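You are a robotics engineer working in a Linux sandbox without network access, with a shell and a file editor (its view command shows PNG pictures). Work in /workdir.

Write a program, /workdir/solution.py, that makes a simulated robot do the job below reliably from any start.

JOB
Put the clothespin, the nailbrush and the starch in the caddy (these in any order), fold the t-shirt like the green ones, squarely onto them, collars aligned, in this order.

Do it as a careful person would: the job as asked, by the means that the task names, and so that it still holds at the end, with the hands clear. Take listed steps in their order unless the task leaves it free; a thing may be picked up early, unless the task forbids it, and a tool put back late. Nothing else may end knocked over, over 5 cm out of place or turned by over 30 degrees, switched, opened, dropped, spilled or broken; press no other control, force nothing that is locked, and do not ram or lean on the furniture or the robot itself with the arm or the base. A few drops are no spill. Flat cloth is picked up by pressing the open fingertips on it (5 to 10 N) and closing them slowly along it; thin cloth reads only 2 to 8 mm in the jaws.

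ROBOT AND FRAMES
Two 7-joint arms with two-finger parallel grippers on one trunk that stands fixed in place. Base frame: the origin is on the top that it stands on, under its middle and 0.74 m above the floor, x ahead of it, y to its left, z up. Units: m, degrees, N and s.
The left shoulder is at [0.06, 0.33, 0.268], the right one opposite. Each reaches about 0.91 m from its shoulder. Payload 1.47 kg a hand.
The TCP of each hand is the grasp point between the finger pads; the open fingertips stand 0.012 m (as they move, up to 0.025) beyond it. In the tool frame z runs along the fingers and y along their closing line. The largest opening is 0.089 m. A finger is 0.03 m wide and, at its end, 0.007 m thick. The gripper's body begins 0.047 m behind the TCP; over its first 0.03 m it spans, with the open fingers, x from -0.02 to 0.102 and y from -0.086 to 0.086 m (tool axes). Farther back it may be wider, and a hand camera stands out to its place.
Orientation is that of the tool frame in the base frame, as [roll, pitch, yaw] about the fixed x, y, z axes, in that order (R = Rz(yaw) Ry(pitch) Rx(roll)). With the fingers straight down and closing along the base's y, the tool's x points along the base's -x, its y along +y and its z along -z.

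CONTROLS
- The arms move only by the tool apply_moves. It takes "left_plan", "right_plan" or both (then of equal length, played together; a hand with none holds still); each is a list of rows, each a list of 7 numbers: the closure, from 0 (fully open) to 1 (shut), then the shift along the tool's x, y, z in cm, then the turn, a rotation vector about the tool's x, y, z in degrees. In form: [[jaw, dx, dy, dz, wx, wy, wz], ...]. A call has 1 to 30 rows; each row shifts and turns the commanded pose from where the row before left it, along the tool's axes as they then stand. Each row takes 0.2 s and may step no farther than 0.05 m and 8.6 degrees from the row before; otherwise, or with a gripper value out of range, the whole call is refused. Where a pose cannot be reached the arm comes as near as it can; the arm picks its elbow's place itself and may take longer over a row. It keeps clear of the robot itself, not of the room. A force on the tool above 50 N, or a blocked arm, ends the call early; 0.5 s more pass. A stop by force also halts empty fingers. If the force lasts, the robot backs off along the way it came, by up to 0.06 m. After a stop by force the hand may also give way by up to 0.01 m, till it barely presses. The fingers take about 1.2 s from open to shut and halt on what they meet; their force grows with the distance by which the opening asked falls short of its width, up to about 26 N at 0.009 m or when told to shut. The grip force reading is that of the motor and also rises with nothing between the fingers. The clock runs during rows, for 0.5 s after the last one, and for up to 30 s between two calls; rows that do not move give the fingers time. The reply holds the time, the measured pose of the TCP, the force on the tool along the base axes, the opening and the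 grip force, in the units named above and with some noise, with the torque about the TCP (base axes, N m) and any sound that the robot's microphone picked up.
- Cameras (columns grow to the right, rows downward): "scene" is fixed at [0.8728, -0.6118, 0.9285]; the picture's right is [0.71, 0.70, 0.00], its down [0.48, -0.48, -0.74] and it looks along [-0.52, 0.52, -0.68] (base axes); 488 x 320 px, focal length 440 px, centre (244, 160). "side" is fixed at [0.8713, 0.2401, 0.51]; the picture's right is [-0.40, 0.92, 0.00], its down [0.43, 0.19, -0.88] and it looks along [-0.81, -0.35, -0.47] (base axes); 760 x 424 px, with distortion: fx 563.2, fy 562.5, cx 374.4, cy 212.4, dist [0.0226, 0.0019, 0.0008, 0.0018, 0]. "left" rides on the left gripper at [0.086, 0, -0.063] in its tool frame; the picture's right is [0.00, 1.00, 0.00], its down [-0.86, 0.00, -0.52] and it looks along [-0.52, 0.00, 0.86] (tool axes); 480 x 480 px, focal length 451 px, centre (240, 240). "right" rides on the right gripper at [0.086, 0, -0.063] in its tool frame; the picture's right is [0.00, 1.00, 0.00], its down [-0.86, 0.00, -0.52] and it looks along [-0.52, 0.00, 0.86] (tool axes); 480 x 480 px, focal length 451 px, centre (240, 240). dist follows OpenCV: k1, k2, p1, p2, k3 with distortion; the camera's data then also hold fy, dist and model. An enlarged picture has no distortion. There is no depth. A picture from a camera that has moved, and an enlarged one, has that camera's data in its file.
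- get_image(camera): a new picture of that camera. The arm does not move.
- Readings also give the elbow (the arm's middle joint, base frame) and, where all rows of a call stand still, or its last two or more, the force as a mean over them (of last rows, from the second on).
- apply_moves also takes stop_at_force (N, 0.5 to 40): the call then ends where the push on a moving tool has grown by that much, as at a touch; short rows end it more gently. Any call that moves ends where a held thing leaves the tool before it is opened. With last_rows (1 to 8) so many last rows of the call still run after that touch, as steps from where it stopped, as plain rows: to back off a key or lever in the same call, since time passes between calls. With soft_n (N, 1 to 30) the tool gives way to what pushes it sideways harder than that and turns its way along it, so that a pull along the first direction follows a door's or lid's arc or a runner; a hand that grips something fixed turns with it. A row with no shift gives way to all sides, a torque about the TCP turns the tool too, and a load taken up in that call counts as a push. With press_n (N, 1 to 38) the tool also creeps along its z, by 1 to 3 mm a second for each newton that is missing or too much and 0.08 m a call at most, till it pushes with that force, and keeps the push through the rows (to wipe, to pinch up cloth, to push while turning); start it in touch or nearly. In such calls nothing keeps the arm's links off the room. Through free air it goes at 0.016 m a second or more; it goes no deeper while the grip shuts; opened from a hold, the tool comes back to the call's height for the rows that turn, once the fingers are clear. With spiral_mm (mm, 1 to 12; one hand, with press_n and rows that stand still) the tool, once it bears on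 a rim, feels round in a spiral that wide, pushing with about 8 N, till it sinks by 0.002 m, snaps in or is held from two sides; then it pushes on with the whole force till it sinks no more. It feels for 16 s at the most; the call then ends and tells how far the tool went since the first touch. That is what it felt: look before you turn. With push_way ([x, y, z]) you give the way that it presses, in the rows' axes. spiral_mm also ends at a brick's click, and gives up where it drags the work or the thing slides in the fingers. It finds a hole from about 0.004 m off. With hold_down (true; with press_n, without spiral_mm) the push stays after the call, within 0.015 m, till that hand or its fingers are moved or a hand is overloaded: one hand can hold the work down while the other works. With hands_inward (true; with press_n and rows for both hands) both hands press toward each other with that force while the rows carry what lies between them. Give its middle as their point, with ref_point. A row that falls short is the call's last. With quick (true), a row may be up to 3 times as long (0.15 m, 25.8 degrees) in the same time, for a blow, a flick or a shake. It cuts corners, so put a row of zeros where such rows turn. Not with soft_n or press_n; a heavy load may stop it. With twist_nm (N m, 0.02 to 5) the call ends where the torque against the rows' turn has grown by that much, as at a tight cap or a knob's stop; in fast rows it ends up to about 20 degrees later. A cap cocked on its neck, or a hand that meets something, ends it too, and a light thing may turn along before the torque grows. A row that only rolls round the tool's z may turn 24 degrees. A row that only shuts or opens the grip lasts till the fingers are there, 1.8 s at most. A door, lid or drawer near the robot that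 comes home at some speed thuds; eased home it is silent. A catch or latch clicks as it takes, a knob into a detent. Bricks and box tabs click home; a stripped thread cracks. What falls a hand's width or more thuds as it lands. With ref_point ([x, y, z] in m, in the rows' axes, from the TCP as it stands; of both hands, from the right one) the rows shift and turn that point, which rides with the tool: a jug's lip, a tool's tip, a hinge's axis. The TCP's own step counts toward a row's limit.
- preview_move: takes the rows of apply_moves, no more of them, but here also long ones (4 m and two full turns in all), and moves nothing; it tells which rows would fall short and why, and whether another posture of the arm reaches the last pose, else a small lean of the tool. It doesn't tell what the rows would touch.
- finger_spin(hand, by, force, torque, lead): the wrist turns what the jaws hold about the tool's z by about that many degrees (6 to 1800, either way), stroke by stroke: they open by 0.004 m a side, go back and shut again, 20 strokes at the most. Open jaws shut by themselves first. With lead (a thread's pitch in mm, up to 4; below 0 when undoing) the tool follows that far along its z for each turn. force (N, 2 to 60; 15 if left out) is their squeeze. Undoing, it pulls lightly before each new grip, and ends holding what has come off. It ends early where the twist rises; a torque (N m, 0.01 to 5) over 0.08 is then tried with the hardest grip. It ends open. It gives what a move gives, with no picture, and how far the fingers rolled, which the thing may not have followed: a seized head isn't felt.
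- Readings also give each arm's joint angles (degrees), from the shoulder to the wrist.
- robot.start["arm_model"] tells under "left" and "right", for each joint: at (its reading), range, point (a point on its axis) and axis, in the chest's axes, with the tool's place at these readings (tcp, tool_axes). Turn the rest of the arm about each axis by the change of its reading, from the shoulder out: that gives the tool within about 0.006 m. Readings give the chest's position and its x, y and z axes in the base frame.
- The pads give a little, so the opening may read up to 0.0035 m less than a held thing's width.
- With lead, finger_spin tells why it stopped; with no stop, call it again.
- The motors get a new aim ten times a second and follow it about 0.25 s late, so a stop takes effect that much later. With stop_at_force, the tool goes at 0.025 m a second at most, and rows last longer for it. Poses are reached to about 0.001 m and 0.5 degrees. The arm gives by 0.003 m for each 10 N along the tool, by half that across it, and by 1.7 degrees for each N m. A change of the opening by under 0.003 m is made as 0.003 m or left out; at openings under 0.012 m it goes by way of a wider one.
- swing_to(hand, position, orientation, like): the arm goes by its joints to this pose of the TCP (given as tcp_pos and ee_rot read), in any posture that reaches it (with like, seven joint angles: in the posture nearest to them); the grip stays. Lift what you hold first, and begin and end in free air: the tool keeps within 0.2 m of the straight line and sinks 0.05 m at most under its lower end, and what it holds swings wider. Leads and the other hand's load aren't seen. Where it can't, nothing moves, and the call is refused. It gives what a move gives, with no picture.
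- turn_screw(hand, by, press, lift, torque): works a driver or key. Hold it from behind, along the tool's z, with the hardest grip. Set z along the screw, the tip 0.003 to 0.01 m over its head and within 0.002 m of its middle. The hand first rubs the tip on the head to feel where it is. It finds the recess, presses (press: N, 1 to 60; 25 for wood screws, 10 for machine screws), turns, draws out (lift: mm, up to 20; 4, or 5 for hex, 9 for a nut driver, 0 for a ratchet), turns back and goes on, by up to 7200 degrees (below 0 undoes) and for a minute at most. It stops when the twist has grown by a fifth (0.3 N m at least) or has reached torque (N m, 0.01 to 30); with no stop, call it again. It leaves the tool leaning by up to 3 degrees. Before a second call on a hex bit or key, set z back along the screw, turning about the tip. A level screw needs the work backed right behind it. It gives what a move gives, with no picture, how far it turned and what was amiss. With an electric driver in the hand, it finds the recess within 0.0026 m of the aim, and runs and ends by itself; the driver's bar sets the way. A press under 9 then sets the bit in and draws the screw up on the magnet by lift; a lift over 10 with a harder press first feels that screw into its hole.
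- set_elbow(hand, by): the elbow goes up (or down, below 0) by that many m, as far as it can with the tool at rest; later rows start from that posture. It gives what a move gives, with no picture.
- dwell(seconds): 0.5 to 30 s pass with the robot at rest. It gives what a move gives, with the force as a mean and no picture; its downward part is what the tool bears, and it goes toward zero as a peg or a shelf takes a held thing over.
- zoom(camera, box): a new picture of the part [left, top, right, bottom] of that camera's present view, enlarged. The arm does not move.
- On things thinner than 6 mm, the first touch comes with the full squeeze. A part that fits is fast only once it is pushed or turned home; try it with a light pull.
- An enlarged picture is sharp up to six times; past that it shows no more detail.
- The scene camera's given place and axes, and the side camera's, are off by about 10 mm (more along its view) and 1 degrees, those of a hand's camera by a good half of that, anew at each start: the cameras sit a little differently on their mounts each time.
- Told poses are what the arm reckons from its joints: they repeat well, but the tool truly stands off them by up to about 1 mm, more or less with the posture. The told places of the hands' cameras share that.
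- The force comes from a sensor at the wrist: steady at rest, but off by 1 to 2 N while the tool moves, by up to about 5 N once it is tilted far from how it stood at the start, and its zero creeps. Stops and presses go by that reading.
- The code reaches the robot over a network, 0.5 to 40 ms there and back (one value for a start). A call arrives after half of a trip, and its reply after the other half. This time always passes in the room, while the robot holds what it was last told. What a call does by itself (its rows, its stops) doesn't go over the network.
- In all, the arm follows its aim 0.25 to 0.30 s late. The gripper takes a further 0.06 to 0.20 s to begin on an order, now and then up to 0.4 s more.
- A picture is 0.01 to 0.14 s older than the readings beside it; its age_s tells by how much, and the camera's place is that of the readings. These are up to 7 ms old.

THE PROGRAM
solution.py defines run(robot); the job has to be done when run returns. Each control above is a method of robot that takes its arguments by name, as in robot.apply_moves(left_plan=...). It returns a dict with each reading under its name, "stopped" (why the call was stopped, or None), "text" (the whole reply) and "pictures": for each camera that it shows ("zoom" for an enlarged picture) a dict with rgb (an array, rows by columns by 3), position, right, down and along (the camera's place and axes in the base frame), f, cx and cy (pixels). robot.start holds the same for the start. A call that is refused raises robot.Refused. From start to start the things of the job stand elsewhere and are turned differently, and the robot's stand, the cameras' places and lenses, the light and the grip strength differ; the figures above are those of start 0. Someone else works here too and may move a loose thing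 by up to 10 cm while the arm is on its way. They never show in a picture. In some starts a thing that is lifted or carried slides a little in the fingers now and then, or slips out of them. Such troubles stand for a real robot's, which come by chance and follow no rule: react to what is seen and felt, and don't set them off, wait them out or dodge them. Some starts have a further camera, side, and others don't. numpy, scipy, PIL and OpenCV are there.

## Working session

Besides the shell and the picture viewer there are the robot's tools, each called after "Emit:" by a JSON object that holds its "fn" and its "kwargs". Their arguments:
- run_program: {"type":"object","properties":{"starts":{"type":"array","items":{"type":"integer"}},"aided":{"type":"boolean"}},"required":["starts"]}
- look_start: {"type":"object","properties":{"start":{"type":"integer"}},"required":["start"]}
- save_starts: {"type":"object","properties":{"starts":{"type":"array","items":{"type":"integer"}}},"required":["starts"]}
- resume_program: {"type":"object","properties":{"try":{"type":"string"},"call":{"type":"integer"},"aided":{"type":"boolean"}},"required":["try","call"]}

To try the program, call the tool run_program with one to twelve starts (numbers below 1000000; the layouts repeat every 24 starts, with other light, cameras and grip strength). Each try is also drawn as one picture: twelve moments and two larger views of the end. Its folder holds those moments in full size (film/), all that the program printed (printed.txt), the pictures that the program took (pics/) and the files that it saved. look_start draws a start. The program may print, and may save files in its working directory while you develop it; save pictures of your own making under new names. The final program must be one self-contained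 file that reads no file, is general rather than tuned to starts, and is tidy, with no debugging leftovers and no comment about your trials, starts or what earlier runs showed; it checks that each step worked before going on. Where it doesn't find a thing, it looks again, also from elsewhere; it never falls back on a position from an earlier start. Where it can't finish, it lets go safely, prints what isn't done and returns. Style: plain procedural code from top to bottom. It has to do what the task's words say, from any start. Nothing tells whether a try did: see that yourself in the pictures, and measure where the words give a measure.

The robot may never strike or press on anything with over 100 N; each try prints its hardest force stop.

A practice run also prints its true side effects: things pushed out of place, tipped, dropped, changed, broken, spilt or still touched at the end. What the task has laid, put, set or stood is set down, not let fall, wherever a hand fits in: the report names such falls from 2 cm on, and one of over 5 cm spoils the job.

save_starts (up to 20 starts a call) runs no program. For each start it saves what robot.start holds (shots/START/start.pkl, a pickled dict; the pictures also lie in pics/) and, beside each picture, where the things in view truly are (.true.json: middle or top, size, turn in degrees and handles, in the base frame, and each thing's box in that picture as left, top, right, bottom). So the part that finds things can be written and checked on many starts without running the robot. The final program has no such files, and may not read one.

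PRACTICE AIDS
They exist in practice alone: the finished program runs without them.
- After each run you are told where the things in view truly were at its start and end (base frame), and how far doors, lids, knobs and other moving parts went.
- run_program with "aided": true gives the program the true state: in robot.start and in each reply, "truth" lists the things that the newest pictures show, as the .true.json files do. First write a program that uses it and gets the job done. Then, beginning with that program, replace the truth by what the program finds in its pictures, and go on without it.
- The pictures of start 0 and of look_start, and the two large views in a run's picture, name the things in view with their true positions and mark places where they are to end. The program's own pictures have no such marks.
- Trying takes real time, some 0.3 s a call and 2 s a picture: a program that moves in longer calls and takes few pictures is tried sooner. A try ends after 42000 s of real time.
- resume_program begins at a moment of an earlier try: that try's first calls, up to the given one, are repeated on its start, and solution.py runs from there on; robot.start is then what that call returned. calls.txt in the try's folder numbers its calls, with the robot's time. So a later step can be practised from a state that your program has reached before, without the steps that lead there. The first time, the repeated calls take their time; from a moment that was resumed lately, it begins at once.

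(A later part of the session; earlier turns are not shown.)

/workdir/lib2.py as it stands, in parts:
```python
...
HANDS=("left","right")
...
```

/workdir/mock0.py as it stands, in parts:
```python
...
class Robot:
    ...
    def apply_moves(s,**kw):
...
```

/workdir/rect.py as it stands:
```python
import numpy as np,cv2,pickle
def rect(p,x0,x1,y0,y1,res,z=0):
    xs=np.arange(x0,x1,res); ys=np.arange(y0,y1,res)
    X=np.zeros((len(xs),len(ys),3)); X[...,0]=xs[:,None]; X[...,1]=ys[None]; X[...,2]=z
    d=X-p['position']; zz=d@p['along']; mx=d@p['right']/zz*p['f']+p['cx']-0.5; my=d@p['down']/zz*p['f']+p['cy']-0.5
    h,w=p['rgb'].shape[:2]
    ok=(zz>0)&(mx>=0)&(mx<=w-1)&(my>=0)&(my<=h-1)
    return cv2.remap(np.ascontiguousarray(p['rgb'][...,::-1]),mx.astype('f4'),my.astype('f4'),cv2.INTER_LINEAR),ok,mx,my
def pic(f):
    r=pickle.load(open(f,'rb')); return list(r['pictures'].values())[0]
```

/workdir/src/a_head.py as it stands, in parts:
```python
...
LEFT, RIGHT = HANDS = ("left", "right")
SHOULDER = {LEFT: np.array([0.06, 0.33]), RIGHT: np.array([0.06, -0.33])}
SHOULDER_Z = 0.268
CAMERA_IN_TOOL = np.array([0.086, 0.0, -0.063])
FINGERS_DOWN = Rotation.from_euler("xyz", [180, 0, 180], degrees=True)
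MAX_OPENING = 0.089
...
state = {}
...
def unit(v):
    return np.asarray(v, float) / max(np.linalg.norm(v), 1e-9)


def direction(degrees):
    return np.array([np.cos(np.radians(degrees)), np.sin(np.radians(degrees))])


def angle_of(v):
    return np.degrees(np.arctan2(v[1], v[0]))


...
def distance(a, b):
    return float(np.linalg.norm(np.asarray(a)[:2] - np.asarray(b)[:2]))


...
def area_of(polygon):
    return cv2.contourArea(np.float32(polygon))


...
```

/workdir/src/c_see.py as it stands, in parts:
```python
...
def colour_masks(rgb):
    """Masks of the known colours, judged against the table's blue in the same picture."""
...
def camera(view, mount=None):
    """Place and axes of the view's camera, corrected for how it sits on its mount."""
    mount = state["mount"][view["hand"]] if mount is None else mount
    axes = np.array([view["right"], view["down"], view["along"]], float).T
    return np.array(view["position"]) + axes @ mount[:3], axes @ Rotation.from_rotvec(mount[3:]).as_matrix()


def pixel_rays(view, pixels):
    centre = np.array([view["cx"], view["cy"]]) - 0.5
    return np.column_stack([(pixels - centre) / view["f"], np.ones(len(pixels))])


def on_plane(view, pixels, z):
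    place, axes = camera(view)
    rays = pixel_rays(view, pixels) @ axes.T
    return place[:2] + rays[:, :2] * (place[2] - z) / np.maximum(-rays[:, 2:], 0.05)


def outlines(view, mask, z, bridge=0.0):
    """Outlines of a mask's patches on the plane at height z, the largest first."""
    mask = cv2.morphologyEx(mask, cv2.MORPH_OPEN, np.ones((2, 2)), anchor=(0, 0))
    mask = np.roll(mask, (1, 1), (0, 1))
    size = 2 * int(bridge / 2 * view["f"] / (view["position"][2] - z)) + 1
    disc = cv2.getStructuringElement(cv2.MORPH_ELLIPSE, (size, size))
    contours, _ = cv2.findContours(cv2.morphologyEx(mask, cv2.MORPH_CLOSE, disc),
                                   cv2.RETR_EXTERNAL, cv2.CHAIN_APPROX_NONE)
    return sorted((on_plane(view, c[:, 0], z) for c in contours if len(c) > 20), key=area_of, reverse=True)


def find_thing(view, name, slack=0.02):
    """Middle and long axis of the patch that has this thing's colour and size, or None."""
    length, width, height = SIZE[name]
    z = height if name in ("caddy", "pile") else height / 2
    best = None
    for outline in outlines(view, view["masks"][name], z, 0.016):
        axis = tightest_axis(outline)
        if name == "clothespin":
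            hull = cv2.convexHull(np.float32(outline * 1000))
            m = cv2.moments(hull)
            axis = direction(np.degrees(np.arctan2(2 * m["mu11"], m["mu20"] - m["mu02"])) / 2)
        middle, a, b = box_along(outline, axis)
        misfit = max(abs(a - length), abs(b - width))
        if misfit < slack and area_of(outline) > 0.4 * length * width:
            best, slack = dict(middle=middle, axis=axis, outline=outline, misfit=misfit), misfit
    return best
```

```bash
cd /workdir; cat > src/b_move.py <<'E'
# ---------------------------------------------------------------- arm poses
# A pose is [x, y, z, yaw, lean x, lean y, opening]. The yaw is not wrapped, since the wrist cannot
# turn through its stop; the jaws close across it and the camera sits on its back side. The lean is
# the way, in degrees, in which the fingers point off the vertical.

class NotDone(Exception):
    """A step could not be done."""


def attitude(pose):
    lean = Rotation.from_rotvec([pose[5], -pose[4], 0], degrees=True)
    return lean * Rotation.from_euler("z", pose[3], degrees=True) * FINGERS_DOWN


def bearing(hand, point):
    """Direction from the shoulder to the point; the wrist's stop lies at this yaw."""
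    angle = angle_of(np.asarray(point)[:2] - SHOULDER[hand])
    return (angle + 160) % 360 - 160


def pose_now(hand):
    readings = state["readings"]
    place = np.array(readings[hand + "_tcp_pos"], float)
    turn = Rotation.from_euler("xyz", readings[hand + "_ee_rot"], degrees=True)
    fingers = turn.apply([0, 0, 1])
    lean = unit(fingers[:2]) * np.degrees(np.arccos(np.clip(-fingers[2], -1, 1)))
    yaw = (attitude([0, 0, 0, 0, *lean]) * FINGERS_DOWN.inv()).inv() * turn * FINGERS_DOWN.inv()
    yaw = yaw.as_rotvec(degrees=True)[2]
    wrist = readings[hand + "_joint angles"][6] * (1 if hand == LEFT else -1)
    yaw += 360 * np.round((bearing(hand, place) + 180 + wrist - yaw) / 360)
    return np.array([*place, yaw, *lean, state["opening"][hand]])


def in_reach(hand, pose):
    """True where the arm is neither stretched out nor has its elbow far behind the shoulder."""
    fingers = attitude(pose).apply([0, 0, 1])
    flange = pose[:3] - 0.247 * fingers - np.append(SHOULDER[hand], SHOULDER_Z)
    wrist = flange - 0.076 * unit(flange - (flange @ fingers) * fingers)
    span = np.linalg.norm(wrist)
    if not 0.125 < span < 0.615 or np.hypot(*flange[:2]) < 0.2:
        return False
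    rise = np.arcsin(wrist[2] / span) + np.arccos((span ** 2 - 0.0346) / (0.595 * span))
    return 0.298 * np.cos(rise) > (-0.15 if hand == LEFT else -0.11)


def pose_at(hand, point, z, yaw, opening, lean=(0, 0)):
    """A pose over the point, leaning toward or away from the shoulder as little as the arm needs."""
    outward = unit(np.asarray(point) - SHOULDER[hand])
    for extra in sorted(range(-60, 85, 3), key=abs):
        pose = np.array([*point, z, yaw, *(np.asarray(lean) + extra * outward), opening])
        if in_reach(hand, pose):
            return pose
    raise NotDone(f"the {hand} hand does not reach {np.round(point, 2)}")


def wound(hand, point, yaw):
    """The same yaw, within the wrist's range."""
    return bearing(hand, point) + (yaw - bearing(hand, point)) % 360


def half_turns(hand, stations):
    """The half turns to add to the yaws of (point, yaw) stations to keep the wrist off its stop."""
    wrist = [yaw - bearing(hand, point) for point, yaw in stations]
    return 180 * round(1 - (max(wrist) + min(wrist)) / 360)


def eye_pose(hand, point, z, yaw):
    """The pose in which the hand's camera stands over the point and looks straight down."""
    pose = np.array([*point, z, wound(hand, point, yaw), *(-31 * direction(yaw)), MAX_OPENING])
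    pose[:3] -= attitude(pose).apply(CAMERA_IN_TOOL)
    return pose


def changed(pose, rise=0.0, opening=None, shift=(0, 0)):
    return np.array([*(pose[:2] + shift), pose[2] + rise, *pose[3:6], pose[6] if opening is None else opening])


# ---------------------------------------------------------------- moving

def row_between(a, b):
    back = attitude(a).inv()
    closure = np.clip(1 - b[6] / MAX_OPENING, 0, 1)
    return [float(v) for v in (closure, *back.apply(b[:3] - a[:3]) * 100, *(back * attitude(b)).as_rotvec(degrees=True))]


def move(*legs, step=0.045, **options):
    """Go through legs, each a dict of a pose for one hand or both. True if nothing ended the move early."""
    hands = [hand for hand in HANDS if any(hand in leg for leg in legs)]
    paths = {hand: [pose_now(hand)] for hand in hands}
    if step > 0.05:
        options["quick"] = True
    for leg in legs:
        ends = {hand: leg.get(hand, paths[hand][-1]) for hand in hands}
        gaps = {hand: ends[hand] - paths[hand][-1] for hand in hands}
        rows = max(max(np.linalg.norm(gap[:3]) / step,
                       (abs(gap[3]) + np.linalg.norm(gap[4:6])) / (20 if step > 0.05 else 8.2)) for gap in gaps.values())
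        rows = max(1, int(np.ceil(rows)))
        for hand in hands:
            paths[hand] += [ends[hand] - np.append(gaps[hand][:6], 0) * k / rows for k in range(rows)[::-1]]
    for first in range(0, len(paths[hands[0]]) - 1, 30):
        parts = {hand: path[first:first + 31] for hand, path in paths.items()}
        plans = {hand + "_plan": list(map(row_between, part, part[1:])) for hand, part in parts.items()}
        reply = state["readings"] = state["robot"].apply_moves(**plans, **options)
        state["opening"].update({hand: part[-1][6] for hand, part in parts.items()})
        report(reply, hands, len(parts[hands[0]]) - 1)  # DEV
        if reply["stopped"] or "short by" in reply["text"]:
            return False
    return True


def opening_of(hand):
    return state["readings"][hand + "_opening"]


E
python3 - <<'E'
s=open('/workdir/src/c_see.py').read()
s=s.replace('''def outlines(view, mask, z, bridge=0.0):
    """Outlines of a mask's patches on the plane at height z, the largest first."""
    mask = cv2.morphologyEx(mask, cv2.MORPH_OPEN, np.ones((2, 2)), anchor=(0, 0))
    mask = np.roll(mask, (1, 1), (0, 1))
''','''def share_of_table_round(view, contour):
    inner, outer = (cv2.drawContours(np.zeros_like(view["masks"]["table"]), [contour], 0, 1, t) for t in (9, 21))
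    cv2.drawContours(inner, [contour], 0, 1, -1)
    return view["masks"]["table"][outer > inner].sum() / max(1, (outer > inner).sum())


def outlines(view, mask, z, bridge=0.0, on_table=0.0):
    """Outlines of a mask's patches on the plane at height z, the largest first."""
    mask = cv2.medianBlur(mask, 3)
''').replace('''    return sorted((on_plane(view, c[:, 0], z) for c in contours if len(c) > 20), key=area_of, reverse=True)''',
'''    contours = [c for c in contours if len(c) > 30 and share_of_table_round(view, c) >= on_table]
    return sorted((on_plane(view, c[:, 0], z) for c in contours), key=area_of, reverse=True)''')
s=s.replace('z, 0.016):','z, bridge=0.016, on_table=0.45):').replace("area_of(outline) > 0.4 * length * width:","area_of(outline) > 0.4 * length * width and distance(middle, MAST) > 0.1:")
s+='''def shirt_outline(view, z=0.004):
    masks = view["masks"]
    found = outlines(view, masks["yellow"] | masks["sun"] | masks["teal"], z, bridge=0.006)
    return found[0] if found and area_of(found[0]) > 0.004 else None


# ---------------------------------------------------------------- camera mounts

def plan_picture(view, corner, cell=0.0015, size=(800, 520)):
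    """The view's fine detail as seen from above on a common grid, and the map from that grid to its pixels."""
    place, axes = camera(view)
    lens = np.array([[view["f"], 0, view["cx"] - 0.5], [0, view["f"], view["cy"] - 0.5], [0, 0, 1]])
    grid = lens @ axes.T @ np.array([[0, cell, 0], [cell, 0, 0], np.append(corner, 0.02) - place]).T
    free = np.ones(view["rgb"].shape[:2], np.uint8)
    free[310:, :100] = free[310:, 380:] = 0
    free, grey = (cv2.warpPerspective(image, grid, size, flags=cv2.WARP_INVERSE_MAP | cv2.INTER_LINEAR)
                  for image in (free, np.log(np.float32(view["rgb"]).sum(2) + 30)))
    detail = cv2.GaussianBlur(grey, (0, 0), 0.8) - cv2.GaussianBlur(grey, (0, 0), 5)
    return detail, cv2.erode(free, np.ones((31, 31)), borderValue=0), grid


def matched_pixels(plan_a, plan_b, patch=10, search=18):
    """Pixels of the same spots in two views."""
    (a, free_a, grid_a), (b, free_b, grid_b) = plan_a, plan_b
    mask = np.pad((free_a & free_b)[30:-30, 30:-30], 30)
    corners = cv2.goodFeaturesToTrack(a, 60, 0.02, 7, mask=mask, blockSize=7)
    pairs, wide = [], patch + search
    for col, row in [] if corners is None else corners[:, 0].astype(int):
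        fit = cv2.matchTemplate(b[row - wide:row + wide + 1, col - wide:col + wide + 1],
                                a[row - patch:row + patch + 1, col - patch:col + patch + 1], cv2.TM_CCOEFF_NORMED)
        y, x = np.unravel_index(fit.argmax(), fit.shape)
        if fit[y, x] > 0.8 and 0 < min(x, y) and max(x, y) < 2 * search:
            fine = [(c - a_) / (4 * b_ - 2 * a_ - 2 * c + 1e-9) for a_, b_, c in (fit[y, x - 1:x + 2], fit[y - 1:y + 2, x])]
            pairs.append([grid_a @ [col, row, 1], grid_b @ [col + x - search + fine[0], row + y - search + fine[1], 1]])
    pairs = np.array(pairs).reshape(-1, 2, 3)
    return pairs[:, 0, :2] / pairs[:, 0, 2:], pairs[:, 1, :2] / pairs[:, 1, 2:]


def calibrate(views):
    """Find the mount errors of both hand cameras with which the rays to matched spots meet."""
    plans = [plan_picture(view, (-0.12, -0.6)) for view in views]
    matches = []
    for i, j in itertools.combinations(range(len(views)), 2):
        a, b = matched_pixels(plans[i], plans[j])
        matches.append((i, j, pixel_rays(views[i], a), pixel_rays(views[j], b)))
    usual = np.array([0.004, 0.004, 0.007, 0.009, 0.009, 0.009])

    def misses(errors):
        mounts = dict(zip(HANDS, errors.reshape(2, 6) * usual))
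        cameras = [camera(view, mounts[view["hand"]]) for view in views]
        gaps = []
        for i, j, a, b in matches:
            across = np.cross(a @ cameras[i][1].T, b @ cameras[j][1].T)
            gaps.append(across @ (cameras[i][0] - cameras[j][0]) / np.linalg.norm(across, axis=1) / 0.001)
        gaps = np.concatenate(gaps)
        return np.append(gaps / (1 + gaps ** 2) ** softness, errors)

    errors = np.zeros(12)
    for softness in (0.25, 0.4):
        errors = least_squares(misses, errors).x
    state["mount"] = dict(zip(HANDS, errors.reshape(2, 6) * usual))
    log("mount", {h: (m * [1000, 1000, 1000, 57, 57, 57]).round(1).tolist() for h, m in state["mount"].items()}, sum(len(m[2]) for m in matches))  # DEV


'''
open('/workdir/src/c_see.py','w').write(s)
s=open('/workdir/src/a_head.py').read()
s=s.replace('SHOULDER_Z = 0.268\n','SHOULDER_Z = 0.268\nMAST = np.array([-0.02, 0.0])\n')
open('/workdir/src/a_head.py','w').write(s)
E
python3 /tmp/t.py; cat > /tmp/t2.py <<'E'
import glob,sys,pickle,time; sys.path.insert(0,'/workdir')
from rect import pic
log=print
exec(open('src/a_head.py').read()+open('src/c_see.py').read())
L=pickle.load(open('layouts.pkl','rb'))
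for s in (0,1,3,5,6,7,9,11,12,15,16):
    state['mount']={h:np.zeros(6) for h in HANDS}
    V=[dict(pic(f'runs/004_start{s}/{n}.pkl'),hand=HANDS[n[0]=='R']) for n in 'L0 L1 L2 L3 R0 R1 R2 R3'.split()]
    t=time.time(); calibrate(V); E=[]
    for v in V:
        v['masks']=colour_masks(v['rgb'])
        for n in ('starch','nailbrush','clothespin','caddy'):
            r=find_thing(v,n,0.012)
            if r: E.append(round(distance(r['middle'],L[s][n]['centre'])*1000))
    print(s,round(time.time()-t,1),E)
E
python3 /tmp/t2.py
```

```text
BAD runs/004_start0/R3.pkl caddy 0.017 -89.9 [ 0.2  -0.19] 0.014 False
BAD runs/004_start1/L1.pkl clothespin 0.012 8.0 [ 0.39 -0.19] 0.015 False
BAD runs/004_start1/R3.pkl caddy 0.011 -89.6 [ 0.2  -0.19] 0.013 False
BAD runs/004_start15/L2.pkl caddy 0.007 10.3 [ 0.34 -0.12] 0.012 False
BAD runs/004_start15/L3.pkl caddy 0.01 11.6 [ 0.35 -0.12] 0.01 False
BAD runs/004_start15/R3.pkl starch 0.012 38.1 [ 0.53 -0.29] 0.007 False
BAD runs/004_start16/R1.pkl nailbrush 0.03 -6.1 [ 0.32 -0.1 ] 0.008 False
BAD runs/004_start16/R3.pkl caddy 0.012 -89.2 [ 0.2  -0.19] 0.01 False
BAD runs/004_start5/L0.pkl nailbrush 0.886 -64.2 [0.55 0.84] 0.016 False
MISS runs/004_start5/R3.pkl nailbrush [(np.float64(0.09620991919455235), np.float64(0.0455177186153399))]
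BAD runs/004_start7/L0.pkl nailbrush 1.058 -21.0 [0.55 0.84] 0.009 False
Counter({'clothespin': 65, 'nailbrush': 65, 'starch': 61, 'caddy': 49, 'pile': 20})
mount {'left': [-0.5, -1.0, -9.0, -0.1, 0.2, -0.4], 'right': [-1.4, 0.6, -12.3, 0.0, 0.1, -0.0]} 215
0 0.6 [2, 1, 1, 2, 0, 1, 3, 1, 1, 10, 2, 12]
mount {'left': [1.1, -0.6, -6.6, -0.1, 0.5, -0.8], 'right': [-7.1, 2.2, -2.1, 0.2, -0.5, -0.0]} 196
1 0.6 [3, 1, 1, 1, 1, 3, 2, 1, 1, 1, 12, 2, 2, 2]
mount {'left': [2.9, 2.7, -3.4, 0.7, -0.2, 0.1], 'right': [-2.2, -1.4, 1.8, -0.5, 0.0, 0.3]} 257
3 0.7 [4, 2, 2, 2, 2, 1, 8]
mount {'left': [-4.2, 6.0, -4.5, -0.1, 0.2, -0.2], 'right': [1.2, -0.4, 10.9, 0.2, 0.3, 0.3]} 270
5 0.6 [28, 2, 4, 3, 3, 7, 4, 3, 3, 2, 2, 1, 2, 4, 5]
mount {'left': [5.0, 1.5, 7.5, 0.2, 0.3, -0.3], 'right': [0.6, 0.3, 11.6, 0.1, 0.0, 0.3]} 238
6 0.6 [9, 1, 3, 4, 1, 15, 2, 2, 2, 1, 4, 2, 2, 6]
mount {'left': [-2.0, 1.2, 1.1, -0.8, -0.3, 0.3], 'right': [0.1, 3.2, 1.7, -0.7, 0.4, 0.6]} 170
7 0.5 [1070, 4, 1, 2, 1, 0, 6, 3, 1, 2, 1, 8]
mount {'left': [-7.6, 3.3, 8.5, -0.0, -0.2, -0.3], 'right': [1.4, 0.2, -8.6, -0.3, 0.5, 0.1]} 176
9 0.8 [6, 1, 2, 1, 1, 2, 2, 2, 2, 2, 1, 0, 1, 1]
mount {'left': [-0.8, 4.9, -2.9, 0.0, -0.4, 0.2], 'right': [1.5, 0.6, 0.4, -0.2, -0.0, 0.1]} 254
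11 0.5 [4, 2, 6, 3, 3, 5, 3, 6, 2, 3, 1, 2, 3]
mount {'left': [2.0, 1.6, 1.4, -0.9, 0.2, -0.4], 'right': [2.3, 1.9, -9.1, 0.3, -0.2, -0.1]} 183
12 0.5 [3, 1, 2, 0, 1, 0, 6, 2, 2, 0, 2, 2, 2, 1, 3]
mount {'left': [2.1, 0.3, -2.4, -0.3, -0.0, -0.0], 'right': [-0.8, 4.3, -1.6, -0.8, -0.2, 0.3]} 281
15 0.8 [12, 5, 1, 3, 2, 1, 25, 2]
mount {'left': [0.3, -1.3, -2.9, -0.2, 0.1, -0.3], 'right': [-4.4, -0.8, -7.7, 0.5, -0.4, -0.1]} 143
16 0.5 [1, 0, 2, 0, 1, 12, 1, 1, 2, 0, 12, 2, 1, 18]
```

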